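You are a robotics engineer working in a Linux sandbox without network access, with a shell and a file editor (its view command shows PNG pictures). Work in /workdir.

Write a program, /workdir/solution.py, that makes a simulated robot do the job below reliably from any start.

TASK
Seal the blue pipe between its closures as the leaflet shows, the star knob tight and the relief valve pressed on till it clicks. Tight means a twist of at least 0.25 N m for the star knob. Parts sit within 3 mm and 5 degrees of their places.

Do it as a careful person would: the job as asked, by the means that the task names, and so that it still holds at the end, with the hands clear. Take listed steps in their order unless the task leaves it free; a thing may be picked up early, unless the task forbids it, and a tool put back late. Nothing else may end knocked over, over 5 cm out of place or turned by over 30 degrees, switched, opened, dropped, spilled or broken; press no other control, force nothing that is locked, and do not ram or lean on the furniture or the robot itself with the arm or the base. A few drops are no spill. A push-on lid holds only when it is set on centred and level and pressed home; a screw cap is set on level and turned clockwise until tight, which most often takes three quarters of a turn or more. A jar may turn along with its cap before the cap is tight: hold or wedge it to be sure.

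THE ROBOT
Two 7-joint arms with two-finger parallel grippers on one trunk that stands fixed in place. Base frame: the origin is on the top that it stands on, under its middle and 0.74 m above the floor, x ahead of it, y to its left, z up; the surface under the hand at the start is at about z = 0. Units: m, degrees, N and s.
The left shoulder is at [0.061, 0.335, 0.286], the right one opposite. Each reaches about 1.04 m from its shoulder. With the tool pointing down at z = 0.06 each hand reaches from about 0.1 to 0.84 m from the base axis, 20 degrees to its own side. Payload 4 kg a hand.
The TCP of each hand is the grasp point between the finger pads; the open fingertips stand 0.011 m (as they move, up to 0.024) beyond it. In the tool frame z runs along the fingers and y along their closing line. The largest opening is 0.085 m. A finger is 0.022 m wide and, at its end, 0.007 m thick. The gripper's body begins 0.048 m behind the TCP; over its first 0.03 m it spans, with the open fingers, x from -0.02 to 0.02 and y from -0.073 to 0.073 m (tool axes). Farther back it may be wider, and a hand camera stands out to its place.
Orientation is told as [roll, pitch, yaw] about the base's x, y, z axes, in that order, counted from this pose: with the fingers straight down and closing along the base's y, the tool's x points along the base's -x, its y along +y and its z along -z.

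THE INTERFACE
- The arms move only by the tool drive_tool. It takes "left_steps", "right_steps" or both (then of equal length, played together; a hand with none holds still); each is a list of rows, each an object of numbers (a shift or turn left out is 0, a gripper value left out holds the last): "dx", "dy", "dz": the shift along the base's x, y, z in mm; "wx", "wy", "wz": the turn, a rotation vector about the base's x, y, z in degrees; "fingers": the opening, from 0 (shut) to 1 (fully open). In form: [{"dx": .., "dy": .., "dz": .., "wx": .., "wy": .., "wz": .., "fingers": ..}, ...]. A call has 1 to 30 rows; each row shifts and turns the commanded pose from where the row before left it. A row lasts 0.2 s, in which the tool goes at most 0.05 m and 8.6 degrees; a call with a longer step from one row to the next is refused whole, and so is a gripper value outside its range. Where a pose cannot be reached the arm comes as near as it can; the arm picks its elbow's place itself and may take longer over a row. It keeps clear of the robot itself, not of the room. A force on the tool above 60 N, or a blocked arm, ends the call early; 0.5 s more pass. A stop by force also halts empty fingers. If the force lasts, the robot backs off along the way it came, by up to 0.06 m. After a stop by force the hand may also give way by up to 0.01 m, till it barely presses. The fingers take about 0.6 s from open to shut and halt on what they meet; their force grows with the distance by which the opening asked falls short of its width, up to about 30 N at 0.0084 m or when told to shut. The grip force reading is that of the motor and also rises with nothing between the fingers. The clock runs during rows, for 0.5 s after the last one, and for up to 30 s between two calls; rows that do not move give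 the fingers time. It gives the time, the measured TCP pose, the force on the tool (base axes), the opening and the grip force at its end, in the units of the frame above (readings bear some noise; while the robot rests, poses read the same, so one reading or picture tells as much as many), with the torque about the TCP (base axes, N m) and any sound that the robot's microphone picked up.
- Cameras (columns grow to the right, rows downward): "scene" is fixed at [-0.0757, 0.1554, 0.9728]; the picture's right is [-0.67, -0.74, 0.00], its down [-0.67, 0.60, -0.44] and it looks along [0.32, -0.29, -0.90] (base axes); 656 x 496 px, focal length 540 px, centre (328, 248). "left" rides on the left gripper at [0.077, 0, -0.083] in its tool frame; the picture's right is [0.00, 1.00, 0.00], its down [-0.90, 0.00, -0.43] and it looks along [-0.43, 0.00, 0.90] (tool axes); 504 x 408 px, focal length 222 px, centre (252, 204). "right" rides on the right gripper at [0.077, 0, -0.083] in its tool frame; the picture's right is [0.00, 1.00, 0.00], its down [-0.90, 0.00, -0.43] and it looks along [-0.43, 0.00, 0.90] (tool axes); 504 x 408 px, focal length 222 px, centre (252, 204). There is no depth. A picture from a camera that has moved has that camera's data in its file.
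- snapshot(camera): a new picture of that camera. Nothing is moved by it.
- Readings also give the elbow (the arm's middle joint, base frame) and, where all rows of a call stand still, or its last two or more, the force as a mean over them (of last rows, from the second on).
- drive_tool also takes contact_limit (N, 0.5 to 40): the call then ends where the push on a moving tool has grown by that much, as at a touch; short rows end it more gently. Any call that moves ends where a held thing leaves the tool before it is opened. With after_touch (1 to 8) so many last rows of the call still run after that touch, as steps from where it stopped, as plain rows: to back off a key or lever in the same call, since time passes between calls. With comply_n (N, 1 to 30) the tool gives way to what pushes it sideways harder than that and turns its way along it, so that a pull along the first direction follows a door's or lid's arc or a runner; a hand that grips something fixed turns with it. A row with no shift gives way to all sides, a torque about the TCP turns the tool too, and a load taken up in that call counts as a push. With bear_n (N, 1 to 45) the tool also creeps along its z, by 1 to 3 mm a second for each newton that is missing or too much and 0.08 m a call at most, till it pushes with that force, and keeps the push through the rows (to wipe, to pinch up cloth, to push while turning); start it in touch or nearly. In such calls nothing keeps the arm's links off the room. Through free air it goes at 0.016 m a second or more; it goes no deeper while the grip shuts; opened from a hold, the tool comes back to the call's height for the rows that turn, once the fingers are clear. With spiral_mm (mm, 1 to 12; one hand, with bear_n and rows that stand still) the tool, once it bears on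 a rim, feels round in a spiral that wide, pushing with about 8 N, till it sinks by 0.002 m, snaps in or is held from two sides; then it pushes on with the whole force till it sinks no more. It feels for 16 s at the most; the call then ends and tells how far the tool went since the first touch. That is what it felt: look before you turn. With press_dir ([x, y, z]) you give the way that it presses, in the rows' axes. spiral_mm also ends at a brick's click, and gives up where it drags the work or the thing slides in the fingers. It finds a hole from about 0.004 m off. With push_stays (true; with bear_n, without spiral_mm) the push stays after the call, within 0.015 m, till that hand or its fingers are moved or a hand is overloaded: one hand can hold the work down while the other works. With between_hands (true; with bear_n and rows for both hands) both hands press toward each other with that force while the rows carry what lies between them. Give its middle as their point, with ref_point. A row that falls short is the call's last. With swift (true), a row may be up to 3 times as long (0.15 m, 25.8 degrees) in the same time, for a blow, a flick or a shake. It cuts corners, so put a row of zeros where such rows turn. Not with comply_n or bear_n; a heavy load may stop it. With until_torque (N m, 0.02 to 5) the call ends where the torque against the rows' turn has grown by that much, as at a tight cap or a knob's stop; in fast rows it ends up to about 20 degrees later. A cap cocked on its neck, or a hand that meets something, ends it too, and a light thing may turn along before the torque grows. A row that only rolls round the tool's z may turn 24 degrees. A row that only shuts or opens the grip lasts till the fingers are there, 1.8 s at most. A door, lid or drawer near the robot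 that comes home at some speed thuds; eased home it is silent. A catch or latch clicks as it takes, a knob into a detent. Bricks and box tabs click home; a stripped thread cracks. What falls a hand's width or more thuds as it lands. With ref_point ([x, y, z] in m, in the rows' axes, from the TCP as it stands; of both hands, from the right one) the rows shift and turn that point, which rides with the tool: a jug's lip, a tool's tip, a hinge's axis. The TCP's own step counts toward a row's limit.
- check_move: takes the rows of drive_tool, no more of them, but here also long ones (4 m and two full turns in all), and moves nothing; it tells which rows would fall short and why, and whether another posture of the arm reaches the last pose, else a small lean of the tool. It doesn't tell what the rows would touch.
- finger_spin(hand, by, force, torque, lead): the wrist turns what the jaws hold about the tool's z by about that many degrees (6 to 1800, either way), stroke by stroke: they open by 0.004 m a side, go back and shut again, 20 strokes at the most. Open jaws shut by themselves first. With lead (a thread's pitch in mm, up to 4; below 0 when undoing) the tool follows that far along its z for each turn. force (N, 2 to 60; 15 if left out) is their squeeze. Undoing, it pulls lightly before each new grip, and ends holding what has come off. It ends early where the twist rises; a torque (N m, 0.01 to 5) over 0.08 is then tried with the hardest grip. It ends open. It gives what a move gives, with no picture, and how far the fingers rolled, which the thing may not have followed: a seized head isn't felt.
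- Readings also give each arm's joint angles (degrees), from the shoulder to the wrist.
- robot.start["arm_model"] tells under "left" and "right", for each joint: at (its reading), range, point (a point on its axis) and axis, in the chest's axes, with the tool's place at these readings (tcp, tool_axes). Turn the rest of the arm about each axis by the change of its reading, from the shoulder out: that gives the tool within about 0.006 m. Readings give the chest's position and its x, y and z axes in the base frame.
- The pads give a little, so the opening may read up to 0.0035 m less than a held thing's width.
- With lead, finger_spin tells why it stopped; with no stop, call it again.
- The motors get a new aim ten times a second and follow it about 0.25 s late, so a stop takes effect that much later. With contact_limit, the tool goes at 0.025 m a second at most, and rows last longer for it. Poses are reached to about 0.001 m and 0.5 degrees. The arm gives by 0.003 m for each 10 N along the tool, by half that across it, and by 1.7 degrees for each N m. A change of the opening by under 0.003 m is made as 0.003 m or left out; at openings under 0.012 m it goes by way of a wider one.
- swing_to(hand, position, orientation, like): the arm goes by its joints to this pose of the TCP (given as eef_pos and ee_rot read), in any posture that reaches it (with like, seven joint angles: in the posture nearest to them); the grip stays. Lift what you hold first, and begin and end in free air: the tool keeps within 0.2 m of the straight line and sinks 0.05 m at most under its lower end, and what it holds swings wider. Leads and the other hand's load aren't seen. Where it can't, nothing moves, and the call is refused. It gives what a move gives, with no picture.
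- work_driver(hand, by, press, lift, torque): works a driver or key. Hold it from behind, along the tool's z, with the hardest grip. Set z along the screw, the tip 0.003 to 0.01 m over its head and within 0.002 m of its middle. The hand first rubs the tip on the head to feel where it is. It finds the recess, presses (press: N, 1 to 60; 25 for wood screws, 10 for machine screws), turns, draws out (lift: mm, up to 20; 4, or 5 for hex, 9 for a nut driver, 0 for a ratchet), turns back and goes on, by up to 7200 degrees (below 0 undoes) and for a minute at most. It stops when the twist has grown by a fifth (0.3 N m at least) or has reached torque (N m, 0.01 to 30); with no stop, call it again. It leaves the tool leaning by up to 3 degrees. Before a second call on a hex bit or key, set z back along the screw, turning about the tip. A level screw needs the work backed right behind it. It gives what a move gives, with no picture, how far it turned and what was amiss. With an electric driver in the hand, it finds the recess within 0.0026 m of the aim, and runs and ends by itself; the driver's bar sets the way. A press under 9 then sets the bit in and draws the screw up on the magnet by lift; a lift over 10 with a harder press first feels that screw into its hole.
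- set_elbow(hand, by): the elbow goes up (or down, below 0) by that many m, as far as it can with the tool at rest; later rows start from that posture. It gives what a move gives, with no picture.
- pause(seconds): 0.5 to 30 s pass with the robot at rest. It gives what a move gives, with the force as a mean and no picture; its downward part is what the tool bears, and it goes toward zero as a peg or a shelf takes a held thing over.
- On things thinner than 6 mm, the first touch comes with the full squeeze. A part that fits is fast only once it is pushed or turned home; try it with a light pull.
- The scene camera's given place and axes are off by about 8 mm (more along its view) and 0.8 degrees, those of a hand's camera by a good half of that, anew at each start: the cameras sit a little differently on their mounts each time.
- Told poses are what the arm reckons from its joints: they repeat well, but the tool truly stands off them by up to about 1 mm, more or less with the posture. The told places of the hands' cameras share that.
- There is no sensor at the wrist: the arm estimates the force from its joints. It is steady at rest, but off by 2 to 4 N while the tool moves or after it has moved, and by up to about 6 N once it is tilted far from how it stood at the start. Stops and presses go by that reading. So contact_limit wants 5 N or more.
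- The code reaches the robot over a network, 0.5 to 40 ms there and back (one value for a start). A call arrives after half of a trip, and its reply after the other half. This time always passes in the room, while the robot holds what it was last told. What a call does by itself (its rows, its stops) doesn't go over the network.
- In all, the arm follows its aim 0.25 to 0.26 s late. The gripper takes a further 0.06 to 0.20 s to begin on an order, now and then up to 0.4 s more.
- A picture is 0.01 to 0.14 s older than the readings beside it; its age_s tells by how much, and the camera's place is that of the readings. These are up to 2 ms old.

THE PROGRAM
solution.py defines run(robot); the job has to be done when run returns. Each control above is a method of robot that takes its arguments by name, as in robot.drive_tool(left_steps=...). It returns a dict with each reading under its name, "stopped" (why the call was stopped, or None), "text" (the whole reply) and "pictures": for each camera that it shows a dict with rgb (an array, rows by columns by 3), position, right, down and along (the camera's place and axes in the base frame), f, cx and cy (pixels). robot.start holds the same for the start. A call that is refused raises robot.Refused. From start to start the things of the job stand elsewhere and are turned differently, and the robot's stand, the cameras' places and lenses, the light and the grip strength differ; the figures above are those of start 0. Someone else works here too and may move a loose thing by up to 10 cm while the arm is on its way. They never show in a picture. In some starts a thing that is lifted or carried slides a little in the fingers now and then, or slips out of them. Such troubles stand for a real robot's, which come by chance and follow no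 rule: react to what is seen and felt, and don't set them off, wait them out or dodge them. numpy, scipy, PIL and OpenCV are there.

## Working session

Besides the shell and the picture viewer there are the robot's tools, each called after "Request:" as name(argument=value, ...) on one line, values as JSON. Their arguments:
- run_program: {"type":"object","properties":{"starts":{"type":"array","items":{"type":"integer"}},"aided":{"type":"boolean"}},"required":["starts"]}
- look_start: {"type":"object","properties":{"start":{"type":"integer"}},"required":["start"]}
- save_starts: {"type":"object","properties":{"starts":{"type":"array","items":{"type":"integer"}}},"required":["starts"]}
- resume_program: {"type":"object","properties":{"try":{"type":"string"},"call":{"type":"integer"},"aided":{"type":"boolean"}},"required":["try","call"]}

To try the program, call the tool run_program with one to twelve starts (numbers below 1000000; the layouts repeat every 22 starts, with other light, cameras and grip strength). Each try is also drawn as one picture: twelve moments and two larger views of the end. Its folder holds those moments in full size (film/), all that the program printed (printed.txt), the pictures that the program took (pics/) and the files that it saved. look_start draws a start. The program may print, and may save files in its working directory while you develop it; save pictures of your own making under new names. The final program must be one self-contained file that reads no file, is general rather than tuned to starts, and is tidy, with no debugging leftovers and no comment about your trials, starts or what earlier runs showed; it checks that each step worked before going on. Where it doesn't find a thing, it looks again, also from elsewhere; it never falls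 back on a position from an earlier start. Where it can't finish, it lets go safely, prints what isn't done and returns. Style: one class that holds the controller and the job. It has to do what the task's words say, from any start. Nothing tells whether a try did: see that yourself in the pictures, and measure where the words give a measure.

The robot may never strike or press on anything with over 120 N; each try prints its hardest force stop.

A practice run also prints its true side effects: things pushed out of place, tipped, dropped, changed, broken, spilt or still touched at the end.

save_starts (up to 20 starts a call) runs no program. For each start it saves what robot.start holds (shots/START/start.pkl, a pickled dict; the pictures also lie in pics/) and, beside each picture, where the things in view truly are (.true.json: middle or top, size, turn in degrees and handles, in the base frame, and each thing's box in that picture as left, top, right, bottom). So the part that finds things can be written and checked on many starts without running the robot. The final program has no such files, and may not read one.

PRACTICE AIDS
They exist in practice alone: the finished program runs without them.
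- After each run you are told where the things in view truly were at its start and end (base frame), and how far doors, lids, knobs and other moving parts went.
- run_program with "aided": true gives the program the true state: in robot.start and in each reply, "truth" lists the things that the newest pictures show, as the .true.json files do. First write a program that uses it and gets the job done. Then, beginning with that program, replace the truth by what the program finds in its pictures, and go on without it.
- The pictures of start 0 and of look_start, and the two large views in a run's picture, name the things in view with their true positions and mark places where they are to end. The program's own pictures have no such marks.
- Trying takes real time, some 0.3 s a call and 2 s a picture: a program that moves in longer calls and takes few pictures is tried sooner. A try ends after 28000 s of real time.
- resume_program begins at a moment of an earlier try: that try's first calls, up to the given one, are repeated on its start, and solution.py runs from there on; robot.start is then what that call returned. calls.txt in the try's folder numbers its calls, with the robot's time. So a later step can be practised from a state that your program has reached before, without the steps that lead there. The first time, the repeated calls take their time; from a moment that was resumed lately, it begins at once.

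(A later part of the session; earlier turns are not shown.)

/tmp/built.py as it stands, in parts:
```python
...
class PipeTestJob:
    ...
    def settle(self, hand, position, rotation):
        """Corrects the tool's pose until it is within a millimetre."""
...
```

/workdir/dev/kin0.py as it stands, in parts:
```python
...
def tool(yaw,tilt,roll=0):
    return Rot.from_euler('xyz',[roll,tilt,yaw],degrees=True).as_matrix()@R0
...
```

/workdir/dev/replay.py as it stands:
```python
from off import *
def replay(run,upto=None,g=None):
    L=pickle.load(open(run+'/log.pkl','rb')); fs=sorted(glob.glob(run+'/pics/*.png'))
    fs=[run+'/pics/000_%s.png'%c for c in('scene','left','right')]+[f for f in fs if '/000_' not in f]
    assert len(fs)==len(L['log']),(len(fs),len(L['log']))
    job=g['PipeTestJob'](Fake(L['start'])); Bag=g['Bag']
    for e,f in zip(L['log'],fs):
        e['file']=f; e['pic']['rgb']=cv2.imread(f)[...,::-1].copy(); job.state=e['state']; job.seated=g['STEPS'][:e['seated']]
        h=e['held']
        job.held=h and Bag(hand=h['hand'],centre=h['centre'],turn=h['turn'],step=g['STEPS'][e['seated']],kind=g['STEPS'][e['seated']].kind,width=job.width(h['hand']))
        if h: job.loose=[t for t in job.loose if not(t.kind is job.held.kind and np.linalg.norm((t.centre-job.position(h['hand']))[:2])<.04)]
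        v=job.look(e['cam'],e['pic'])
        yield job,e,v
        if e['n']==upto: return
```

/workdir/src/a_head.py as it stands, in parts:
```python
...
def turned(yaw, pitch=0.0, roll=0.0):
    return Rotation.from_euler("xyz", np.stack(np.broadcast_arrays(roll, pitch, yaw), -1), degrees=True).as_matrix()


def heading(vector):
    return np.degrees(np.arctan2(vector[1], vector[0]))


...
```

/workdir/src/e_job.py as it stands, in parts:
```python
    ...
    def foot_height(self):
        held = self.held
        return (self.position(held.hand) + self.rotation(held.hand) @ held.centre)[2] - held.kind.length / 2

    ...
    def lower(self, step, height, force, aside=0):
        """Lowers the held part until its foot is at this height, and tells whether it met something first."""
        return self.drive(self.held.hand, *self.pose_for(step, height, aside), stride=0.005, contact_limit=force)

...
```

```bash
cd /workdir; cat src/d_move.py; cat dev/z_debug.py; cat dev/mk.sh dev/show.sh
```

```text
    # Clearance

    def fixtures(self):
        """What rises above the loose things. Until the leaflet is found, only the arms' first room counts as free."""
        if not self.leaflet:
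            return [lambda points: -self.first_room(points), lambda points: points[..., 2] - 0.23]
        leaflet, inward = wedge(self.leaflet, LEAFLET_FACES), (self.wall.turn @ turned([-4, 4]))[:, :, 1]
        return [lambda points: leaflet(points) - self.leaflet.error,
                lambda points: ((self.wall.centre - points) @ inward.T).min(-1) - 0.01]

    def surroundings(self, thing=None):
        """What the hand may meet low over the bench, apart from the thing that it goes for, and with which balls."""
        obstacles = [(lambda points: points[..., 2], WITHOUT_PADS)]
        for other in self.loose:
            if other is not thing:
                kind = other.kind
                length = kind.length + 0.05 * (kind is PEG)
                obstacles.append((drum(other.centre, other.turn[:, 2], kind.radius + other.error, length), WITH_PADS))
        if self.wall:
            obstacles.append((wedge(self.wall, SHELVED_FACES), WITHOUT_PADS))
        if self.plate:
            obstacles.append((wedge(self.plate, PLATE_FACES), WITH_PADS if thing else WITHOUT_PADS))
            obstacles += [(drum(self.on_post(post, 0), UP, post.radius, 2 * post.top), WITHOUT_PADS)
                          for post in (ROD, NIPPLE)]
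            obstacles += [(drum(self.place(step).centre, UP, step.kind.radius, step.kind.length), WITHOUT_PADS)
                          for step in self.seated]
        return obstacles

    def gaps(self, hand, joints, width, obstacles, both_arms=True):
        """For each row of joint angles, the least gap to each obstacle, each fixture and each part of the robot."""
        centres, radii = self.balls(hand, joints, width)
        gaps = [distance(centres[:, which]) - radii[which] for distance, which in obstacles]
        gaps += [distance(centres) - radii for distance in self.fixtures()]
        gaps += [from_segment(centres, start, end) - radii - radius - 0.007 for start, end, radius in TRUNK]
        gaps += [from_segment(centres[:, 9:], arm.shoulder * FLAT, arm.shoulder) - radii[9:] - 0.059
                 for arm in self.arms.values()]
        gaps.append(from_segment(centres[:, 13:], self.arms[hand].shoulder, centres[:, :1]) - radii[13:] - 0.055)
        if both_arms:
            gaps.append(self.apart(centres, radii, *self.body_of(OTHER[hand])) - 0.025)
        return np.stack([gap.min(1) for gap in gaps], 1)

    def body_of(self, hand):
        centres, radii = self.balls(hand, self.joints(hand)[None], self.width(hand))
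        return centres[0], radii

    @staticmethod
    def apart(centres, radii, others, sizes):
        squares = (centres ** 2).sum(-1)[..., None] + (others ** 2).sum(-1) - 2 * centres @ others.T
        return (np.sqrt(np.maximum(squares, 0)) - sizes).min(-1) - radii

    def airway(self, hand, joints, both_arms=True):
        """The gaps for an arm that has to stay above everything loose."""
        clutter = (lambda points: points[..., 2] - CLUTTER, slice(7, None))
        return self.gaps(hand, joints, self.width(hand), [clutter], both_arms)

    # Moving

    def call(self, control, **arguments):
        """Runs a control and tells whether it was stopped. A part that has left the hand is a setback."""
        self.state = getattr(self.robot, control)(**arguments)
        held = self.held
        if held and (self.width(held.hand) < held.width - 0.008 or self.grip_force(held.hand) < 0.25 * held.force):
            self.held, self.search_around = None, self.position(held.hand)
            raise Setback("the %s slipped out of the hand" % held.kind.name)
        return bool(self.state["stopped"])

    def drive(self, hand, position, rotation=None, stride=0.03, **options):
        """Moves the tool on a straight line, and tells whether it was stopped."""
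        shift, turn = position - self.position(hand), np.zeros(3)
        if rotation is not None:
            turn = Rotation.from_matrix(rotation @ self.rotation(hand).T).as_rotvec(degrees=True)
        count = min(30, int(max(np.linalg.norm(shift) / stride, np.linalg.norm(turn) / 6)) + 1)
        row = dict(zip(("dx", "dy", "dz", "wx", "wy", "wz"), (np.append(1000 * shift, turn) / count).tolist()))
        return self.call("drive_tool", **{hand + "_steps": [row] * count}, **options)

    def settle(self, hand, position, rotation):
        """Corrects the tool's pose until it is within a millimetre."""
        for _ in range(3):
            twist = Rotation.from_matrix(rotation @ self.rotation(hand).T).magnitude()
            if np.linalg.norm(position - self.position(hand)) + 0.05 * twist < 0.001:
                return
            if self.drive(hand, position, rotation):
                raise Setback(self.state["stopped"])
        if np.linalg.norm(position - self.position(hand)) > 0.003:
            raise Setback("the %s hand does not get to its place" % hand)

    def grip(self, hand, width):
        self.call("drive_tool", **{hand + "_steps": [{"fingers": min(width / FULL_OPENING, 1.0)}]})

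    def check_way(self, hand, position, width, obstacles):
        """Makes sure that the arm can shift the tool straight to this place."""
        path, room = self.track(self.arms[hand], self.joints(hand)[None], position - self.position(hand))
        if room[0] < 0.01 or self.gaps(hand, path[0, 1:], width, obstacles).min() < 0:
            raise Setback("something is in the way of the %s hand" % hand)

    def rise(self, hand):
        """Lifts the hand and its load straight up until they are above everything loose."""
        centres, radii = self.body_of(hand)
        lack = CRUISE - (centres[14:, 2] - radii[14:]).min()
        if lack > 0.004:
            self.drive(hand, self.position(hand) + lack * UP, stride=0.02)

    def route(self, hand, goal):
        """Joint angles to go through on the way to the goal, from two random trees that grow toward each other.

        A gap may be as narrow as at one of the ends; a gap to the room has to widen on the way from there.
        """
        arm, start = self.arms[hand], self.joints(hand)
        ends = np.array([start, goal])
        at_ends = self.airway(hand, ends)
        growth = 0.04 * (np.arange(at_ends.shape[1]) <= len(self.fixtures()))

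        def free_share(one, other):
            shares = np.linspace(0, 1, int(np.abs(other - one) @ LEVERS / 0.02) + 2)
            joints = one + shares[:, None] * (other - one)
            away = np.abs(joints[:, None] - ends) @ LEVERS
            needed = np.minimum(0.025, (at_ends - 0.004 + growth * away[..., None]).min(1))
            blocked = np.any(self.airway(hand, joints) < needed, 1)
            return shares[max(blocked.argmax() - 2, 0)] if blocked.any() else 1.0

        def grow(tree, target):
            parent = min(tree, key=lambda path: np.abs(path[-1] - target) @ LEVERS)
            share = free_share(parent[-1], target)
            if share > 0:
                tree.append(parent + [parent[-1] + share * (target - parent[-1])])
            return share

        if free_share(start, goal) == 1:
            return [start, goal]
        trees = [[start]], [[goal]]
        for attempt in range(400):
            spread = np.array([0.7, 0.4, 0.5, 0.5, 0.5, 0.5, 0.8]) * min(0.4 + attempt / 60, 1.6)
            target = start + self.random.random() * (goal - start) + spread * self.random.normal(size=7)
            target = np.clip(target, arm.low + 0.1, arm.high - 0.1)
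            target[3] = max(target[3], 0.5)
            if grow(trees[attempt % 2], target) and grow(trees[1 - attempt % 2], trees[attempt % 2][-1][-1]) == 1:
                break
        else:
            raise Setback("there is no free way for the %s arm" % hand)
        path = trees[0][-1] + trees[1][-1][-2::-1]
        for _ in range(30):
            i, j = sorted(self.random.choice(len(path) - 1, 2, replace=False))
            cut = [path[k] + self.random.random() * (path[k + 1] - path[k]) for k in (i, j)]
            if free_share(*cut) == 1:
                path = path[:i + 1] + cut + path[j + 1:]
        kept = [0]
        while kept[-1] < len(path) - 1:
            kept.append(next(k for k in range(len(path) - 1, kept[-1], -1)
                             if k == kept[-1] + 1 or free_share(path[kept[-1]], path[k]) == 1))
        return [path[k] for k in kept]

    def swing(self, hand, start, goal):
        """Goes from one posture to the next, in pieces short enough for the arm to accept."""
        tcp, tool = self.forward(self.arms[hand], np.linspace(start, goal, 9))[:2]
        span, sag = np.abs(goal - start).max(), tcp[[0, -1], 2].min() - tcp[:, 2].min()
        if span < 1.6 and sag < 0.02 and from_segment(tcp, tcp[0], tcp[-1]).max() < 0.08:
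            angles = Rotation.from_matrix(tool[-1] @ FINGERS_DOWN).as_euler("xyz", degrees=True)
            try:
                if self.call("swing_to", hand=hand, position=tcp[-1].tolist(), orientation=angles.tolist(),
                             like=np.degrees(goal).tolist()):
                    raise Setback(self.state["stopped"])
                return
            except self.robot.Refused as refusal:
                if span < 0.3:
                    raise Setback(str(refusal)) from refusal
        self.swing(hand, start, (start + goal) / 2)
        self.swing(hand, (start + goal) / 2, goal)

    def travel(self, hand, goal):
        self.rise(hand)
        path = self.route(hand, goal)
        for start, end in zip(path, path[1:]):
            self.swing(hand, start, end)

    def make_way(self, hand, centres, radii):
        """Takes an arm away from these balls, if it is near them."""
        def gap(joints):
            return self.apart(*self.balls(hand, joints, self.width(hand)), centres, radii).min(1)

        now = self.joints(hand)
        if gap(now[None])[0] > 0.08:
            return
        grid = np.meshgrid(np.arange(-150, 151, 15), [-15, 0, 20], [25, 45, 70, 95])
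        turn, lean, bend = (np.radians(angles).ravel() for angles in grid)
        joints = np.stack([turn, lean, 0 * turn, bend, 0 * turn, np.minimum(np.pi - lean - bend, 1.7),
                           np.full(len(turn), np.clip(now[6], -2.8, 2.8))], 1)
        gaps = self.airway(hand, joints)
        joints = joints[(gaps[:, :-1].min(1) > 0.025) & (gaps[:, -1] > min(self.airway(hand, now[None])[0, -1], 0.025))]
        if len(joints):
            self.travel(hand, joints[(np.abs(joints - now) @ LEVERS - 20 * np.minimum(gap(joints), 0.14)).argmin()])

    def clear_way(self, hand, joints, width, sight=()):
        """Takes the other arm away from these postures and from points that the camera has to see through."""
        centres, radii = self.balls(hand, joints, width)
        self.make_way(OTHER[hand], np.vstack([*centres, *sight]), np.append(np.tile(radii, len(joints)),
                                                                            np.zeros(len(sight))))

    # Searching

    def look_at(self, target, distance):
        """Looks at a spot with whichever hand gets there most easily, from a place not used before."""
        yaws, tilts = np.meshgrid(np.arange(0, 360, 20) + 20 * self.random.random(), (-15, 0, 15, 30, 45))
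        rotations, options = pointing(yaws.ravel(), tilts.ravel()), []
        for hand, mount in self.mounts.items():
            eyes = target - distance * rotations @ mount.axes[2]
            joints, index = self.postures(self.arms[hand], eyes - rotations @ mount.origin, rotations)
            if len(joints):
                eyes, gaps = eyes[index], self.airway(hand, joints)
                centres, radii = self.balls(hand, joints, self.width(hand))
                hidden = (from_segment(centres[:, :14], eyes[:, None], target) - radii[:14]).min(1) < 0.03
                costs = np.abs(joints - self.joints(hand)) @ LEVERS + (gaps[:, -1] < 0.02) + 2 * hidden
                costs += 3 * bool(self.held and self.held.hand == hand) + 4 * (1 - unit(eyes - target)[:, 2])
                for earlier in self.viewpoints[-6:]:
                    costs += 2 * np.exp(-((eyes - earlier) ** 2).sum(1) / (0.3 * distance) ** 2)
                options += [Bag(cost=costs[i], hand=hand, joints=joints[i], eye=eyes[i])
                            for i in np.flatnonzero(gaps[:, :-1].min(1) > 0.025)]
        if not options:
            return self.look("scene")
        best = min(options, key=lambda option: option.cost)
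        self.viewpoints.append(best.eye)
        self.clear_way(best.hand, best.joints[None], self.width(best.hand), np.linspace(best.eye, target, 6))
        self.travel(best.hand, best.joints)
        return self.look(best.hand)

    def survey(self, kinds):
        """Looks about until the leaflet, the plate and the parts of these kinds have all been seen from near."""
        spots = block(np.arange(-800, 801, 50), np.arange(-900, 901, 50), 0)
        unseen = np.exp(-((spots - self.search_around * FLAT) ** 2).sum(1) / 0.35 ** 2) + 0.01
        for attempt in range(18):
            things = [self.leaflet, self.plate]
            for kind in kinds:
                things += (self.believed(kind) + [None] * kind.count)[:self.missing(kind)]
            vague = [thing for thing in things if thing and thing.error > (0.02 if thing is self.leaflet else 0.004)]
            if vague and attempt < 14:
                aim = vague[attempt % len(vague)]
                self.look_at(aim.centre, 0.5 if aim is self.leaflet else 0.4)
                self.loose = [thing for thing in self.loose if thing is not aim]
                if self.plate is aim and attempt > 2:
                    self.plate = None
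            elif all(things):
                return
            else:
                likely = unseen * [self.on_bench(spot) for spot in spots]
                near = np.linalg.norm(spots[:, None] - spots, axis=2) < 0.17
                target = spots[(near @ likely).argmax()]
                view = self.look_at(target, 0.45)
                away = np.linalg.norm(spots - target, axis=1)
                unseen *= np.where(visible(view, spots) & (away < 0.3), 0.1, np.where(away < 0.17, 0.5, 1))
                self.look("scene")


# ---- debug
import time as _time
np.set_printoptions(precision=1, suppress=True, linewidth=200)
_NAMES={'seal':'pipe seal','filler core':'filler core','pipe':'test pipe','top closure':'top closure','star knob':'star knob','relief valve':'relief valve'}
import pickle as _pickle
_LOG=[]
def _wrap(name, after=None, before=None):
    old=getattr(PipeTestJob,name)
    def new(s,*a,**k):
        if before: before(s,*a,**k)
        try: r=old(s,*a,**k)
        except Setback:
            if name=='call': after(s,None,*a,**k)
            raise
        if after: after(s,r,*a,**k)
        return r
    setattr(PipeTestJob,name,new)
def _call(s,r,control,**k):
    st=s.state; hand=k.get('hand') or ('left' if 'left_steps' in k else 'right')
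    snd=[l for l in st['text'].split('\n') if not any(l.startswith(x) for x in('left_','right_','chest','time_s','left joints','right joints'))]
    rows=k.get(hand+'_steps'); what=control if not rows else 'drive %dx%s %s'%(len(rows),{a:round(b,2) for a,b in rows[0].items() if abs(b)>.005 or a=='fingers'},{a:b for a,b in k.items() if 'steps' not in a} or '')
    dev=' dev%.0f'%np.abs(np.array(k['like'])-st[hand+'_joint angles']).max() if 'like' in k else ''
    print('   %6.1f %s %s%s ->'%(st['time_s'],hand[0],what,dev),1000*s.position(hand),st[hand+'_ee_rot'],'F',st[hand+'_contact_force'],'w',round(1000*s.width(hand),1),st[hand+'_grip_force'],snd or '')
_wrap('call',_call)
_n=[0]; _V=[0]
def _err(c,name):
    T=[x for x in _LOG[-1]['truth'] or [] if x['name']==name]
    if not T: return ''
    x=min(T,key=lambda x:np.linalg.norm(c-x['centre'])); return ' e%s'%(1000*(c-x['centre']))+(' T%d'%x['tilt'] if x.get('tilt',0)%180 else '')
def _look(s,camera,picture=None):
    truth=s.robot.start.get('truth')
    if picture is None:
        r=s.robot.snapshot(camera=camera); picture=r['pictures'][camera]; truth=r.get('truth'); _n[0]+=1
    import copy
    _LOG.append(dict(cam=camera,n=_n[0],state={k:v for k,v in s.state.items() if k not in('pictures','truth','arm_model')},pic={k:v for k,v in picture.items() if k!='rgb'},truth=truth,
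        held=s.held and dict(kind=s.held.kind.name,hand=s.held.hand,centre=s.held.centre,turn=s.held.turn,tc=s.held.centre,tt=s.held.turn),seated=len(s.seated),plate=s.plate and (s.plate.centre,s.plate.turn)))
    t=_time.process_time(); v=_old_look(s,camera,picture); out=[]
    if camera in HANDS: _LOG[-1]['mount']=(s.mounts[camera].origin,s.mounts[camera].axes)
    err=_err
    if v.plate: out.append('plate q%.2f s%.2f u%.1f %s yaw%.1f%s'%(v.plate.quality,v.plate.shown,1000*v.plate.error,1000*v.plate.centre[:2],heading(v.plate.turn[:,0]),err(v.plate.centre+.0935*UP,'bottom closure')))
    else: out.append('noplate %s'%[(round(float(g.quality),2),round(g.shown,2)) for g in v.guesses])
    if s.held and s.held.hand==camera:
        h=s.held; out.append('HELD q%s s%.2f d%s r%s%s'%([round(float(x),2) for x in np.reshape([x.quality for x in v.tries],(4,-1)).max(1)],v.held.shown,1000*(v.hold.centre-v.hold.old.centre),np.degrees(np.cross(v.hold.old.turn[:,2],v.hold.turn[:,2])),err(s.position(camera)+s.rotation(camera)@v.hold.centre,_NAMES[h.kind.name]))+(' ADOPT' if h.centre is v.hold.centre else '')+' now'+err(s.position(camera)+s.rotation(camera)@h.centre,_NAMES[h.kind.name]))
    print('   LOOK %d %s %.1fs'%(_n[0],camera,_time.process_time()-t),' | '.join(out))
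    if not s.held: print('        ',' | '.join('%s%s%s p%d q%.2f l%.2f u%.1f%s'%('*' if getattr(x,'view',0) is v else '',x.kind.name.split()[-1],(1000*x.centre[:2]).round(),angle_between(x.turn[:,2],UP),x.credit,x.lead,1000*x.error,err(x.centre,_NAMES.get(x.kind.name)) if getattr(x,'view',0) is v else '') for x in s.loose))
    _V[0]=v
    return v
_old_look=PipeTestJob.look; PipeTestJob.look=_look
def _plan(s,r,step,thing,goal,*a):
    print('  PLAN',step.name,1000*thing.centre,'none' if not r else '%s cost %.2f pick %.2f drop %.2f tilt %.0f slant %.0f'%(r.hold.hand,r.cost,r.pick.cost,r.drop.cost,angle_between(r.pick.rotation[:,2],-UP),angle_between(r.drop.rotation[:,2],-UP)),r and np.degrees(r.pick.path[0]))
_wrap('plan',_plan)
_wrap('assemble',before=lambda s,step:print('STEP',step.name,s.state['time_s']))
_wrap('lower',lambda s,r,step,*a:print('      foot %.1f (rest %.1f)'%(1000*s.foot_height(),1000*step.rest)))
_wrap('settle',lambda s,r,hand,*a:print('      joints',np.degrees(s.joints(hand))))
_wrap('inspect',lambda s,r,step,*a:print('      SEAT %s foot %.1f (rest %.1f, home %.1f) q%.2f s%.2f'%(step.name,1000*r.foot,1000*step.rest,1000*step.foot,r.quality,r.shown),1000*(r.centre-s.place(step).centre)[:2],'tilt %.0f'%angle_between(r.turn[:,2],step.turn[:,2]),_err(r.centre,_NAMES[step.kind.name])))
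_run=run
def run(robot):
    try: _run(robot)
    finally: _pickle.dump(dict(log=_LOG,start={k:v for k,v in robot.start.items() if k!='pictures'}),open('log.pkl','wb'))
#!/bin/bash
cd /workdir; cat src/[a-e]_*.py > solution.py
[ "$1" = final ] || cat dev/z_debug.py >> solution.py
python3 -c "import ast;ast.parse(open('/workdir/solution.py').read())" && awk 'length>120{print FILENAME": "FNR" too long"}' src/*.py
#!/bin/bash
# show.sh run from-time to-time [width]
r=$(ls -d /workdir/runs/*${1}* | tail -1); echo $r
grep -v '^         [* ]*[a-z]\|joints \[' $r/printed.txt | sed "s/'//g; s/stopped in row \([0-9]*\) ([a-z ]*): the force on the tool changed by as much as was asked; the commanded pose now lies on the row.*got/TOUCH \1/; s/  */ /g" | awk -v a="${2:-0}" -v b="${3:-1e9}" '$1+0>0{t=$1+0} t>=a&&t<=b' | cut -c1-${4:-230}
```

```bash
cd /workdir; cat src/e_job.py
```

```text
    # Planning grips

    def on_post(self, post, height):
        return self.plate.centre + self.plate.turn @ (post.x, 0, height)

    def place(self, step):
        """Where the step's part belongs."""
        return Bag(centre=self.on_post(step.post, step.foot + step.kind.length / 2), turn=step.turn)

    def approaches(self, hand, positions, rotations, height, width, obstacles):
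        """The ways for a hand to come straight down by this height to one of the poses, with what each costs."""
        arm = self.arms[hand]
        joints, index = self.postures(arm, positions, rotations)
        if not len(joints):
            return []
        paths, room = self.track(arm, joints, height * UP)
        gaps = self.gaps(hand, paths.reshape(-1, 7), width, obstacles, False).reshape(*paths.shape[:2], -1).min(1)
        costs = np.exp(-gaps.clip(0) / 0.012).sum(1) + 2 * np.exp(-room / 0.15)
        return [Bag(cost=costs[i], path=paths[i], rotation=rotations[index[i]])
                for i in np.flatnonzero((room > 0.05) & (gaps.min(1) > 0.003))]

    def deliveries(self, step, hold, goal, obstacles):
        """The ways to stand a part, so held, at the goal."""
        rotations = turned(np.arange(0, 360, 15)) @ levelled(hold.turn @ step.turn[2], FINGERS_DOWN)
        height = CRUISE + step.kind.length / 2 - goal[2]
        return self.approaches(hold.hand, goal - rotations @ hold.centre, rotations, height, step.width + 0.012,
                               obstacles)

    def plan(self, step, thing, goal, slants):
        """The best way to take the thing so that the same hand can stand it at the goal, or None."""
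        top, best = thing.turn @ step.turn[2], None
        sides = [-1, 1] if step.kind.alike and abs(top[2]) < 0.5 else [np.sign(top[2])] if step.kind.alike else [1]
        at_thing = self.surroundings(thing)
        at_goal = self.surroundings()
        for hand, slant, side in product(HANDS, slants, sides):
            for hold, rotations in holds(step, side * top, slant):
                hold.hand = hand
                picks = self.approaches(hand, thing.centre - rotations @ hold.centre, rotations, CRUISE,
                                        step.width + 0.018, at_thing)
                for pick, drop in product(picks, picks and self.deliveries(step, hold, goal, at_goal)):
                    way = np.abs(pick.path[-1] - self.joints(hand)) + np.abs(pick.path[-1] - drop.path[-1])
                    cost = pick.cost + drop.cost + abs(slant) / 45 + 0.2 * way @ LEVERS
                    if not best or cost < best.cost:
                        best = Bag(cost=cost, thing=thing, top=side * top, hold=hold, pick=pick, drop=drop, goal=goal)
        return best

    # Taking a part

    def take(self, step, plan):
        """Comes down on the part in stages, measuring it anew at each, and lifts it."""
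        hand, thing, rotation, top = plan.hold.hand, plan.thing, plan.pick.rotation, plan.top
        opening = step.width + 0.018
        self.clear_way(hand, np.vstack([plan.pick.path[[0, -1]], plan.drop.path[[0, -1]]]), FULL_OPENING)
        self.grip(hand, FULL_OPENING)
        self.travel(hand, plan.pick.path[-1])
        for height in (0.14, 0.06, 0.0, 0.0):
            view = self.look(hand)
            thing = self.follow(thing)
            if abs(top[2]) < 0.5:
                axis = thing.turn[:, 2] * np.sign(thing.turn[:, 2] @ top)
                rotation, top = turned(heading(axis) - heading(top)) @ rotation, axis
            position = thing.centre - rotation @ plan.hold.centre
            self.check_way(hand, position, opening, self.surroundings(thing))
            if height < 0.1 and self.width(hand) > opening + 0.004:
                self.grip(hand, opening)
            if height == 0 and thing.view is not view:
                raise Setback("the %s is not to be seen" % step.kind.name)
            if self.position(hand)[2] > position[2] + height + 0.01:
                if self.drive(hand, position + height * UP, rotation, **({} if height else {"contact_limit": 12})):
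                    raise Setback(self.state["stopped"])
        self.settle(hand, position, rotation)
        self.close_on(step, plan.hold, thing.centre)
        self.loose.remove(thing)
        self.rise(hand)
        self.look(hand)

    def close_on(self, step, hold, centre):
        """Shuts the hand on the part whose middle is at this place."""
        hand = hold.hand
        self.grip(hand, step.squeeze)
        if not -0.009 < self.width(hand) - step.width < 0.004:
            self.grip(hand, step.width + 0.018)
            raise Setback("the grip on the %s failed" % step.kind.name)
        self.hold = hold
        self.held = Bag(centre=(centre - self.position(hand)) @ self.rotation(hand) * (1, 0, 1), turn=hold.turn,
                        hand=hand, kind=step.kind, step=step, width=self.width(hand), force=self.grip_force(hand),
                        setbacks=0)

    def follow(self, thing):
        """The newest sighting of a thing that is expected to rest as before."""
        for other in self.loose:
            if same_rest(other, thing) and np.linalg.norm(other.centre - thing.centre) < 0.025:
                return other
        self.search_around = thing.centre
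        raise Setback("the %s is not where it was" % thing.kind.name)

    def notice_held(self, view):
        """Measures how the part has slid down or swivelled between the pads. Only a clear change is believed."""
        held, kind = self.held, self.held.kind
        tcp, tool = self.position(held.hand), self.rotation(held.hand)
        narrowed = min((self.width(held.hand) + 0.0003) / held.step.width, 1) if kind is SEAL else 1
        squeezed = held.turn.T @ np.diag([1, narrowed, 1]) @ held.turn
        pivot = UP * np.clip((0.015 * UP - held.centre) @ held.turn[:, 2], -kind.length / 2, kind.length / 2)
        bodies = [body(shape.colour, *(piece @ squeezed - pivot for piece in shape.pieces), kind=shape.kind)
                  for shape in kind.bodies]
        start, frame = tcp + tool @ (held.centre + held.turn @ pivot), levelled(unit(UP @ tool * (1, 0, 1)), tool)
        frame = np.c_[np.cross(frame[:, 1], UP), frame[:, 1], UP]
        tries = []
        for drop, aside, swivel, doubt in [(0, 0.0005, 0.02, 0), (0.006, 0.0005, 0.05, 0.06),
                                           (0.012, 0.0005, 0.05, 0.06), (0, 0.004, 0.2, 0.1)]:
            spread = [aside, 0.0007, 0.003, 0.01, swivel, 0.3 * (kind is KNOB)]
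            for spin in kind.spins:
                tries.append(fit(view, bodies, start - drop * UP, tool @ held.turn @ turned(spin), spread, frame,
                                 (16, 8, 4, 3) if doubt else (6, 4, 3)))
                tries[-1].credit = tries[-1].quality - doubt
        found = max(tries, key=lambda found: found.credit)
        centre, turn = (found.centre - found.turn @ pivot - tcp) @ tool, tool.T @ found.turn
        view.held, view.tries, view.hold = found, tries, Bag(centre=centre, turn=turn, old=Bag(**vars(held)))
        swung = max(kind.length / 2, kind.radius) * (turn - held.turn)[:, 2]
        if found.credit > 0.35 and np.linalg.norm(centre - held.centre + [swung, -swung], axis=1).max() > 0.002:
            held.centre, held.turn = centre, turn
        cover(view, [tcp + tool @ held.centre + 1.1 * kind.corners @ (tool @ held.turn).T], 0)

    # Putting a part in its place

    def carry(self, step, goal):
        """Brings the held part above the goal."""
        hand = self.held.hand
        ways = self.deliveries(step, self.held, goal, self.surroundings())
        if not ways:
            raise Setback("the %s hand cannot put the %s down there" % (hand, step.kind.name))
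        for way in ways:
            way.cost += 0.2 * np.abs(way.path[-1] - self.joints(hand)) @ LEVERS
            way.cost += self.airway(hand, way.path[[0, -1]])[:, -1].min() < 0.055
        way = min(ways, key=lambda way: way.cost)
        self.clear_way(hand, way.path[[0, -1]], FULL_OPENING)
        self.travel(hand, way.path[-1])

    def pose_for(self, step, height, aside=0):
        """The tool's pose that holds the part upright around its post, with its foot at this height."""
        hold = self.held or self.hold
        rotation = levelled(hold.turn @ step.turn[2], self.rotation(hold.hand))
        return self.on_post(step.post, height + step.kind.length / 2) + aside - rotation @ hold.centre, rotation

    def foot_height(self):
        held = self.held
        return (self.position(held.hand) + self.rotation(held.hand) @ held.centre)[2] - held.kind.length / 2

    def align(self, step, aside=0):
        """Centres the held part on its post by a new picture, unless the post already guides it."""
        hand = self.held.hand
        self.look(hand)
        position, rotation = self.pose_for(step, self.foot_height(), aside)
        if np.linalg.norm(position - self.position(hand)) > 0.03 or self.plate.error > 0.008:
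            raise Setback("the base plate is not where it was")
        if step.play or self.foot_height() > step.post.top:
            self.settle(hand, position, rotation)

    def lower(self, step, height, force, aside=0):
        """Lowers the held part until its foot is at this height, and tells whether it met something first."""
        return self.drive(self.held.hand, *self.pose_for(step, height, aside), stride=0.005, contact_limit=force)

    def insert(self, step):
        """Lowers the held part over its post until it rests, feeling around where it catches."""
        hand, entry = self.held.hand, max(step.post.top + 0.008, step.rest + 0.02)
        self.align(step)
        self.check_way(hand, self.pose_for(step, step.foot)[0], step.width + 0.012, self.surroundings())
        if self.foot_height() > entry:
            self.lower(step, entry, 8)
        for aside in [0, *0.0017 * AROUND]:
            self.align(step, aside)
            if self.foot_height() > step.rest + 0.04:
                if not self.lower(step, step.rest + 0.025, 8, aside):
                    self.align(step, aside)
            if self.foot_height() < step.rest + 0.04:
                self.lower(step, step.rest - 0.005, step.force, aside * (step.play > 0 or self.foot_height() > 0.187))
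            if self.foot_height() < step.rest + 0.003:
                return
            self.drive(hand, self.position(hand) + 0.012 * UP, stride=0.005)
        raise Setback("the %s does not go into its place" % step.name)

    def release(self, step):
        self.held = None
        self.grip(self.hold.hand, step.width + 0.012)

    def inspect(self, step, play=0.0):
        """Where a picture shows the part on its post. A part that is not there is a setback."""
        view, place = self.look(self.hold.hand), self.place(step)
        lean = 0.02 + 0.5 * play / step.kind.length
        spread = [0.0007 + play / 3] * 2 + [0.005, lean, lean, 0.3 * (step.kind is KNOB)]
        tries = [fit(view, step.kind.bodies, place.centre + lift * UP + aside, place.turn @ turned(spin), spread)
                 for lift, aside, spin in product((0, 0.008, 0.016), 0.7 * play * AROUND[:7 if play else 1],
                                                  step.kind.spins)]
        found = max(tries, key=lambda found: found.quality - 3 * np.linalg.norm(found.centre - place.centre))
        found.foot = found.centre[2] - step.kind.length / 2
        view.seat = found
        if found.quality < 0.3:
            self.seated.remove(step)
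            raise Setback("the %s is not on its post" % step.name)
        return found

    def reach_for(self, step):
        """Brings the open hand down around a part that sits on its post, and tells where its middle is."""
        hand, opening, rotation = self.hold.hand, step.width + 0.018, self.pose_for(step, step.rest)[1]
        self.grip(hand, opening)
        for height in (0.03, 0.0):
            centre = self.inspect(step, step.play).centre
            position = centre - rotation @ self.hold.centre + height * UP
            self.check_way(hand, position, opening, self.surroundings())
            if self.drive(hand, position, rotation, stride=0.005, contact_limit=8):
                raise Setback("the hand does not get to the %s" % step.name)
        self.settle(hand, position, rotation)
        return centre

    def take_back(self, step):
        """Grips a part again that does not sit right on its post, and lifts it a little."""
        self.close_on(step, self.hold, self.reach_for(step))
        self.seated.remove(step)
        self.drive(self.hold.hand, self.position(self.hold.hand) + 0.015 * UP, stride=0.005)

    def seat(self, step):
        """Puts the held part on its post and sees whether it rests there, even if it slipped on the way down."""
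        for _ in range(4):
            astray = False
            try:
                self.insert(step)
            except Setback as setback:
                if self.held:
                    raise
                print("Setback:", setback)
                astray = step.play > 0
            self.release(step)
            self.seated.append(step)
            if not astray and self.inspect(step).foot < step.rest + 0.0045:
                return
            self.take_back(step)
        raise Setback("the %s does not sit right" % step.name)

    def tighten(self, step):
        """Turns the knob down until the twist has risen twice running. One that binds too early is taken off again."""
        hand, rises = self.hold.hand, 0
        position, rotation = self.pose_for(step, step.rest)
        if np.linalg.norm(position - self.position(hand)) > 0.0025 or angle_between(self.rotation(hand)[:, 2], -UP) > 2:
            self.reach_for(step)
        for _ in range(8):
            self.call("finger_spin", hand=hand, by=720, lead=1.25, torque=TIGHTENING_TORQUE)
            rises = rises + 1 if "twist" in (self.state["stopped"] or "") else 0
            if rises == 2:
                break
        if self.inspect(step).foot > step.foot + 0.004:
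            self.call("finger_spin", hand=hand, by=-1800, lead=-1.25)
            self.take_back(step)
            raise Setback("the star knob does not run down its thread")
        if rises < 2:
            raise Setback("the star knob does not get tight")

    def press_on(self, step):
        """Presses on the valve's cap with the shut fingers, harder and harder until it clicks."""
        hand, rotation = self.hold.hand, self.rotation(self.hold.hand)
        lean = np.clip(-rotation[2, 0] / 0.2, -1, 1)
        tip = rotation @ (0.007 * lean, 0, fingertip(0) - 0.001)
        home = self.on_post(step.post, step.foot + step.kind.length) - tip
        self.drive(hand, self.position(hand) * FLAT + (home[2] + 0.035) * UP)
        self.grip(hand, 0)
        self.check_way(hand, home, 0, self.surroundings())
        self.settle(hand, home + 0.016 * UP, rotation)
        for force in (22, 30, 40):
            self.drive(hand, home - 0.0005 * force * UP, rotation, stride=0.004, contact_limit=force)
            clicked = any(sound in self.state["text"] for sound in ("snap", "click"))
            if clicked:
                break
        self.drive(hand, home + 0.03 * UP, rotation)
        self.grip(hand, FULL_OPENING)
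        if self.inspect(step).foot > step.foot + (0.0045 if clicked else 0.002):
            raise Setback("the relief valve does not go home")

    # Putting a part aside

    def free_spots(self):
        """Spots between the arms' feet and the leaflet that have room around them, those near the plate first."""
        front = self.leaflet.centre + block((-210, 210), 0, 0) @ self.leaflet.turn.T
        corners = np.vstack([front] + [arm.shoulder * FLAT for arm in self.arms.values()])
        spots = self.random.dirichlet([0.6] * 4, 300) @ corners
        distances = [distance for distance, _ in self.surroundings()[1:]] + self.fixtures()
        room = np.min([distance(spots) for distance in distances], 0)
        costs = np.linalg.norm(spots - self.plate.centre, axis=1) - 2 * np.minimum(room, 0.1)
        chosen = []
        for spot in spots[np.argsort(costs)][room[np.argsort(costs)] > 0.06]:
            if all(np.linalg.norm(spot - other) > 0.07 for other in chosen):
                chosen.append(spot)
        return chosen

    def put_down(self, step, goal):
        """Stands the held part on the bench."""
        hand = self.held.hand
        self.carry(step, goal)
        self.look(hand)
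        rotation = levelled(self.held.turn @ step.turn[2], self.rotation(hand))
        position = goal - rotation @ self.held.centre
        self.check_way(hand, position, step.width + 0.012, self.surroundings())
        self.settle(hand, position + 0.025 * UP, rotation)
        self.drive(hand, position - 0.001 * UP, rotation, stride=0.005, contact_limit=6)
        self.release(step)
        self.loose.append(Bag(kind=step.kind, centre=goal, turn=step.turn, error=0.003, credit=0.5, lead=0.15))
        self.look(hand)
        self.rise(hand)

    def relay(self, step, things):
        """Moves a part that no hand can take straight to its place to a spot from which one can."""
        for spot, thing in product(self.free_spots()[:12], things):
            standing = Bag(centre=spot + step.kind.length / 2 * UP, turn=step.turn)
            plan = self.plan(step, thing, standing.centre, SLANTS)
            if plan and self.plan(step, standing, self.place(step).centre, step.slants):
                self.take(step, plan)
                self.put_down(step, standing.centre)
                return
        raise Setback("no hand can take the %s" % step.name)

    def put_aside(self):
        """Gets rid of the held part without dropping it."""
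        step, hand = self.held.step, self.held.hand
        for spot in self.free_spots():
            if self.deliveries(step, self.held, spot + step.kind.length / 2 * UP, self.surroundings()):
                self.put_down(step, spot + step.kind.length / 2 * UP)
                return
        self.drive(hand, self.position(hand) - self.foot_height() * UP, contact_limit=6)
        self.release(step)
        self.rise(hand)

    # The job

    def fetch(self, step):
        """Finds the step's part and takes it, by way of another spot if need be."""
        self.survey([step.kind])
        things = self.believed(step.kind)
        if not (things and self.plate and self.leaflet):
            raise Setback("the %s, the base plate or the leaflet is not to be found" % step.name)
        plans = [self.plan(step, thing, self.place(step).centre, step.slants) for thing in things]
        if any(plans):
            self.take(step, min(filter(None, plans), key=lambda plan: plan.cost))
        else:
            self.relay(step, things)

    def assemble(self, step):
        """Does whatever is left to do of a step."""
        for _ in range(3):
            if not self.held and step not in self.seated:
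                self.fetch(step)
        if self.held:
            self.survey([])
            if not self.plate:
                raise Setback("the base plate is not to be found")
            self.carry(step, self.place(step).centre)
            self.seat(step)
        if step not in self.seated:
            raise Setback("no hand can take the %s to its place" % step.name)
        if step.kind is KNOB:
            self.tighten(step)
        if step.kind is VALVE:
            self.press_on(step)
        self.rise(self.hold.hand)

    def recover(self, giving_up=False):
        """Frees the empty hands and lifts both. A part that has twice given trouble is put down to be taken anew."""
        for hand in HANDS:
            if self.width(hand) < 0.055 and not (self.held and self.held.hand == hand):
                self.grip(hand, 0.058)
            self.rise(hand)
        self.look("scene")
        if self.held:
            self.held.setbacks += 1
            if giving_up or self.held.setbacks > 1:
                self.put_aside()

    def attempt(self, action, *arguments):
        """Tells whether the action got through."""
        try:
            action(*arguments)
        except (Setback, self.robot.Refused) as setback:
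            print("Setback:", setback)
            return False
        return True

    def withdraw(self):
        """Takes the hand that worked last well clear of the rig."""
        hand = self.hold.hand
        self.check_way(hand, self.position(hand) + 0.08 * UP, self.width(hand), [])
        self.drive(hand, self.position(hand) + 0.08 * UP)

    def run(self):
        for camera in ("scene", *HANDS):
            self.look(camera, self.robot.start["pictures"][camera])
        for hand in HANDS:
            self.attempt(self.rise, hand)
        self.attempt(self.survey, [step.kind for step in STEPS])
        left, failures = list(STEPS), 0
        while left and failures < 8:
            if self.attempt(self.assemble, left[0]):
                left, failures = left[1:], 0
            else:
                failures += 1
                self.attempt(self.recover)
        if left:
            self.attempt(self.recover, True)
            print("Not done:", ", ".join(step.name for step in left))
        else:
            self.attempt(self.withdraw)
            print("The pipe is sealed, the star knob is tight and the relief valve is on.")


def run(robot):
    PipeTestJob(robot).run()
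```

```bash
cd /workdir; sed -n 305,366p src/a_head.py; cat dev/h6.py; ls runs | tail -20
```

```text
def blobs(view, colour, free):
    """Convex outlines of the patches of one colour."""
    for level in BLOB_LEVELS[colour]:
        mask = ((view.like[colour] > level) & free).astype(np.uint8)
        for line in cv2.findContours(mask, cv2.RETR_LIST, cv2.CHAIN_APPROX_SIMPLE)[0]:
            if cv2.contourArea(line, True) < -8:
                yield cv2.convexHull(np.vstack([line + shift for shift in 0.45 * BALL[:, :2]]).astype(np.float32))


def centroid(polygon):
    moments = cv2.moments(polygon)
    return np.array([moments["m10"], moments["m01"]]) / max(moments["m00"], 1e-9)


def outline(view, shape, centre, turn):
    """Points on the outline of a body in space, and the outward direction at each in the picture."""
    rings = []
    for piece in shape.pieces:
        corners = centre + piece @ turn.T
        if shape.kind != "edges":
            order = cv2.convexHull(project(view, corners).astype(np.float32), returnPoints=False)[:, 0]
            corners = corners[np.append(order, order[0])]
        pixels = project(view, corners)
        sides = np.diff(pixels, axis=0)
        normals = unit(sides[:, ::-1] * (1, -1))
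        ends = np.append(0, np.cumsum(np.linalg.norm(sides, axis=1)))
        count = 12 if shape.kind == "edges" else int(np.clip(ends[-1] / 2.5, 8, 120))
        stops = (np.arange(count) + 0.5) / count * ends[-1]
        rings.append(Bag(points=np.stack([np.interp(stops, ends, values) for values in corners.T], 1),
                         outward=normals[np.searchsorted(ends, stops).clip(1, len(normals)) - 1],
                         normals=normals, offsets=(pixels[:-1] * normals).sum(1)))
    points, outward = np.vstack([ring.points for ring in rings]), np.vstack([ring.outward for ring in rings])
    owner = np.repeat(np.arange(len(rings)), [len(ring.points) for ring in rings])
    keep, pixels = np.ones(len(points), bool), project(view, points)
    for number, ring in enumerate(rings if shape.kind != "edges" else ()):
        inside = (pixels @ ring.normals.T - ring.offsets).max(1) < 0
        keep &= (owner == number) | (inside == (shape.kind == "bore"))
    return points[keep], outward[keep] * (-1 if shape.kind == "bore" else 1)


def edges(view, colour, pixels, normals, reach):
    """How far along each normal the colour ends, and how clearly it does."""
    steps = np.arange(-reach - 2, reach + 2.1, 0.5)
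    rays = pixels[:, None] + normals[:, None] * steps[:, None]
    sideways = 0.7 * normals[:, None, ::-1] * (1, -1)
    rgb = (sample(view.rgb, rays + sideways) + sample(view.rgb, rays - sideways)) / 2
    slope = np.linalg.norm(rgb[:, 2:] - rgb[:, :-2], axis=2)
    if colour is None:
        drop = np.clip(slope[:, 3:-3] / rgb[:, 4:-4].mean(2) / 0.12, 0, 1)
    else:
        like = likeness(rgb, colour)
        if colour == "blue":  # Its sheen leaves little colour at the pipe's dark rim.
            like = np.clip(likeness(rgb, "dark"), like, np.minimum(5 * like, 1))
        drop = np.clip(like[:, :-8] - like[:, 8:], 0, 1)
    rows = np.arange(len(pixels))[:, None]
    best = (slope[:, 3:-3] * drop * np.exp(-(steps[4:-4] / reach) ** 2 / 2)).argmax(1)[:, None]
    near = best + np.arange(7)
    peak = np.maximum(slope[rows, near] - 0.6 * slope[rows, near].max(1, keepdims=True), 0) + 1e-9
    return (peak * steps[near + 1]).sum(1) / peak.sum(1), np.clip(2 * drop[rows, best][:, 0] - 0.4, 0, 1)


def fit(view, bodies, centre, turn, spread, frame=np.eye(3), reaches=(5, 3, 2)):
# replay in-hand fits against truth
from replay import *
G=build('a_head','b_robot','c_see','d_move','e_job'); globals().update(G)
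np.set_printoptions(precision=1,suppress=True,linewidth=200)
for run in sorted(glob.glob('/workdir/runs/%s*'%sys.argv[1])):
    L=pickle.load(open(run+'/log.pkl','rb')); fs=[f for f in sorted(glob.glob(run+'/pics/*.png')) if '/000_' not in f]; job=PipeTestJob(Fake(L['start'])); H=None
    for e,f in zip(L['log'][3:],fs):
        h=e['held']
        if not h: H=None; continue
        if h['hand']!=e['cam'] or not e['truth']: continue
        job.state=e['state']; step=STEPS[min(e['seated'],6)]
        if H is None: H=Bag(hand=h['hand'],centre=h['centre'],turn=h['turn'],step=step,kind=step.kind)
        job.held=H; m=job.mounts[e['cam']]; m.origin,m.axes=e['mount']; m.pictures=[0]*9; e['pic']['rgb']=cv2.imread(f)[...,::-1].copy()
        v=job.develop(e['cam'],e['pic']); job.notice_held(v); tcp,R=job.position(e['cam']),job.rotation(e['cam'])
        T=[t for t in e['truth'] if t['name']==NAMES[h['kind']]]
        if not T: continue
        t=min(T,key=lambda t:np.linalg.norm(t['centre']-tcp)); ef=1000*(tcp+R@v.hold.centre-t['centre']); en=1000*(tcp+R@H.centre-t['centre'])
        if H.centre is v.hold.centre or np.abs(en).max()>1.7 or np.abs(ef).max()>1.7 or v.held.quality<.4:
          print(run[-8:],e['n'],h['kind'],np.reshape([x.quality for x in v.tries],(4,-1)).max(1)*100,'fit',ef,'tilt %.1f/%d'%(angle_between((R@v.hold.turn)[:,2],UP),t.get('tilt',0)),'ADOPT' if H.centre is v.hold.centre else '','now',en)
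012_start9
013_start12
013_start13
013_start14
013_start15
013_start17
013_start18
013_start19
013_start20
013_start21
013_start28
014_start8
015_start8
016_start8
017_start8
018_start8
019_start1
019_start2
019_start3
019_start8
```

```bash
cd /workdir/dev; python3 h6.py 019 2>&1 | tail -60
```

```text
9_start1 34 pipe [86.3 89.7 88.  86.5] fit [-0.8 -0.   0.6] tilt 0.7/0 ADOPT now [-0.8 -0.   0.6]
9_start1 59 star knob [90.4 90.7 90.8 91.2] fit [-1.5 -0.8  0.9] tilt 0.4/0  now [-1.8 -0.9 -0.3]
9_start1 60 star knob [80.6 80.2 82.2 80.6] fit [-1.8 -1.1  1.3] tilt 0.5/1  now [-2.2 -1.1  0. ]
9_start1 69 relief valve [66.7 71.5 21.6 77.7] fit [-2.4 -1.   0. ] tilt 3.6/0 ADOPT now [-2.4 -1.   0. ]
9_start1 71 relief valve [80.  80.  18.6 80.8] fit [-2.9 -1.7 -0.1] tilt 2.5/1  now [-2.9 -1.6 -0.1]
9_start1 72 relief valve [76.4 76.5 16.1 76.5] fit [-2.4 -1.5 -0.9] tilt 2.8/1  now [-2.4 -1.5 -0.9]
9_start1 74 relief valve [74.5 75.3 18.5 75.8] fit [-1.4 -1.6 -0.8] tilt 2.2/1  now [-1.5 -1.7 -0.9]
9_start2 29 pipe [80.3 79.9 80.5 81.4] fit [ 1.8  0.1 -0.6] tilt 2.7/0 ADOPT now [ 1.8  0.1 -0.6]
9_start2 30 pipe [78.5 77.5 78.6 77.6] fit [ 0.2  0.3 -1.2] tilt 2.2/3 ADOPT now [ 0.2  0.3 -1.2]
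9_start2 56 star knob [83.  82.9 81.6 82.3] fit [-0.7  0.2  1.9] tilt 0.6/0  now [-0.9  0.3  0.3]
9_start2 73 relief valve [56.6 45.6 38.7 57.7] fit [ 1.1  0.1 -2. ] tilt 0.9/4  now [ 1.5  0.4 -0.8]
9_start2 75 relief valve [64.2 53.7 47.6 45.1] fit [ 0.6  0.8 -1.9] tilt 0.6/5  now [ 1.3  1.  -0.9]
9_start2 76 relief valve [61.7 47.9 46.  35.5] fit [ 0.6  0.8 -1.9] tilt 0.7/5  now [ 1.2  0.9 -0.6]
9_start3 7 seal [49.2 55.3 55.1 55.1] fit [-0.4  0.2 -0.9] tilt 4.7/2 ADOPT now [-0.4  0.2 -0.9]
9_start3 8 seal [69.4 77.1 78.7 75.7] fit [-0.5  0.6 -0.3] tilt 4.0/5 ADOPT now [-0.5  0.6 -0.3]
9_start3 85 star knob [86.2 86.2 87.7 86.3] fit [ 0.7 -0.8  2. ] tilt 0.3/2 ADOPT now [ 0.7 -0.8  2. ]
9_start3 90 star knob [84.6 85.5 85.8 86.2] fit [ 0.3 -1.2  1.1] tilt 0.8/2  now [ 0.4 -1.4  1.7]
9_start3 92 star knob [85.8 86.4 85.8 88. ] fit [0.4 0.1 1.2] tilt 0.3/2  now [ 0.5 -0.1  1.7]
9_start3 99 relief valve [37.2 45.9 35.1 45.7] fit [ 0.6  0.6 -1.9] tilt 85.9/90 ADOPT now [ 0.6  0.6 -1.9]
9_start3 101 relief valve [67.7 69.  65.7 69.8] fit [ 0.5 -2.  -1.4] tilt 1.2/4 ADOPT now [ 0.5 -2.  -1.4]
9_start8 54 star knob [83.7 82.4 81.9 80.7] fit [ 0.9 -1.6  2.2] tilt 0.2/1 ADOPT now [ 0.9 -1.6  2.2]
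9_start8 55 star knob [77.8 81.6 81.4 80.2] fit [ 0.5 -0.7  2. ] tilt 0.7/1  now [ 0.6 -1.   2.4]
9_start8 56 star knob [76.4 78.1 78.8 77.9] fit [ 0.5 -0.7  2. ] tilt 0.4/1  now [ 0.7 -1.   2.4]
9_start8 63 relief valve [56.  64.1 64.  66.7] fit [-0.1  2.1 -0.5] tilt 6.7/0 ADOPT now [-0.1  2.1 -0.5]
9_start8 64 relief valve [56.3 49.7 53.9 58.5] fit [-2.1  1.2 -1.1] tilt 4.9/2  now [-1.9  1.1 -1.3]
9_start8 65 relief valve [56.  42.7 39.3 46.7] fit [-2.5  0.7 -1.4] tilt 4.6/2  now [-2.4  0.8 -1.3]
```

```bash
cd /workdir; python3 - <<'E'
p='src/e_job.py'; s=open(p).read()
old=s[s.index("        start, frame = tcp + tool @ (held.centre"):s.index("            spread = [aside, 0.0007")]
new='''        start, frame = tcp + tool @ (held.centre + held.turn @ pivot), turned(heading(tool[:, 1]) - 90)
        tries = []
        for drop, aside, swivel, doubt in [(0, 0.0005, 0.02, 0), (0.006, 0.0005, 0.02, 0.06),
                                           (0.012, 0.0005, 0.02, 0.06), (0, 0.004, 0.2, 0.15)]:
'''
s=s.replace(old,new)
s=s.replace('''                self.lower(step, step.rest - 0.005, step.force, aside * (step.play > 0 or self.foot_height() > 0.187))
''','''                self.lower(step, step.rest - 0.005, step.force, aside * (not self.guided(step)))
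''')
s=s.replace('''        if step.play or self.foot_height() > step.post.top:
            self.settle(hand, position, rotation)
''','''        if not self.guided(step):
            self.settle(hand, position, rotation)
''')
s=s.replace('''    def align(self, step, aside=0):''','''    def guided(self, step):
        """Whether the held part is a snug one that is already on its post."""
        return not step.play and self.foot_height() < step.post.top

    def align(self, step, aside=0):''')
open(p,'w').write(s)
E
dev/mk.sh; cd dev; python3 h6.py 019 2>&1 | tail -40
```

```text
9_start1 34 pipe [86.3 86.4 85.9 86.5] fit [-0.8 -0.   0.6] tilt 0.7/0 ADOPT now [-0.8 -0.   0.6]
9_start1 59 star knob [90.4 90.5 90.4 91.2] fit [-1.5 -0.8  0.9] tilt 0.4/0  now [-1.8 -0.9 -0.3]
9_start1 60 star knob [80.6 79.9 80.2 80.6] fit [-1.8 -1.1  1.3] tilt 0.5/1  now [-2.2 -1.1  0. ]
9_start2 29 pipe [80.3 80.2 79.  81.4] fit [ 1.8  0.1 -0.6] tilt 2.7/0 ADOPT now [ 1.8  0.1 -0.6]
9_start2 30 pipe [78.5 76.5 77.  77.6] fit [ 0.2  0.3 -1.2] tilt 2.2/3 ADOPT now [ 0.2  0.3 -1.2]
9_start2 56 star knob [83.  82.6 80.6 82.3] fit [-0.7  0.2  1.9] tilt 0.6/0  now [-0.9  0.3  0.3]
9_start2 73 relief valve [56.6 51.2 44.7 57.7] fit [ 1.1  0.1 -2. ] tilt 0.9/4  now [ 1.5  0.4 -0.8]
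9_start2 75 relief valve [64.2 61.7 58.2 45.1] fit [ 0.6  0.8 -1.9] tilt 0.6/5  now [ 1.3  1.  -0.9]
9_start2 76 relief valve [61.7 55.8 47.  35.5] fit [ 0.6  0.8 -1.9] tilt 0.7/5  now [ 1.2  0.9 -0.6]
9_start3 85 star knob [86.2 87.1 86.2 86.3] fit [ 0.7 -0.8  2. ] tilt 0.3/2 ADOPT now [ 0.7 -0.8  2. ]
9_start3 90 star knob [84.6 87.5 85.6 86.2] fit [ 0.3 -1.2  1.1] tilt 0.8/2  now [ 0.4 -1.4  1.7]
9_start3 92 star knob [85.8 85.8 85.7 88. ] fit [0.4 0.1 1.2] tilt 0.3/2  now [ 0.5 -0.1  1.7]
9_start3 99 relief valve [37.2 37.7 35.9 45.7] fit [ 0.6  0.6 -2.2] tilt 88.3/90 ADOPT now [ 0.6  0.6 -2.2]
9_start3 100 relief valve [67.3 66.4 67.8 73.6] fit [ 0.2 -1.8 -1.8] tilt 3.2/1 ADOPT now [ 0.2 -1.8 -1.8]
9_start3 101 relief valve [64.3 62.6 62.5 69.9] fit [ 0.7 -2.6 -3.4] tilt 0.5/4  now [ 0.7 -2.4 -2. ]
9_start8 54 star knob [83.7 83.1 81.2 80.7] fit [ 0.9 -1.6  2.2] tilt 0.2/1 ADOPT now [ 0.9 -1.6  2.2]
9_start8 55 star knob [77.8 78.2 80.  80.2] fit [ 0.5 -0.7  2. ] tilt 0.7/1  now [ 0.6 -1.   2.4]
9_start8 56 star knob [76.4 78.2 78.2 77.9] fit [ 0.5 -0.7  2. ] tilt 0.4/1  now [ 0.7 -1.   2.4]
```

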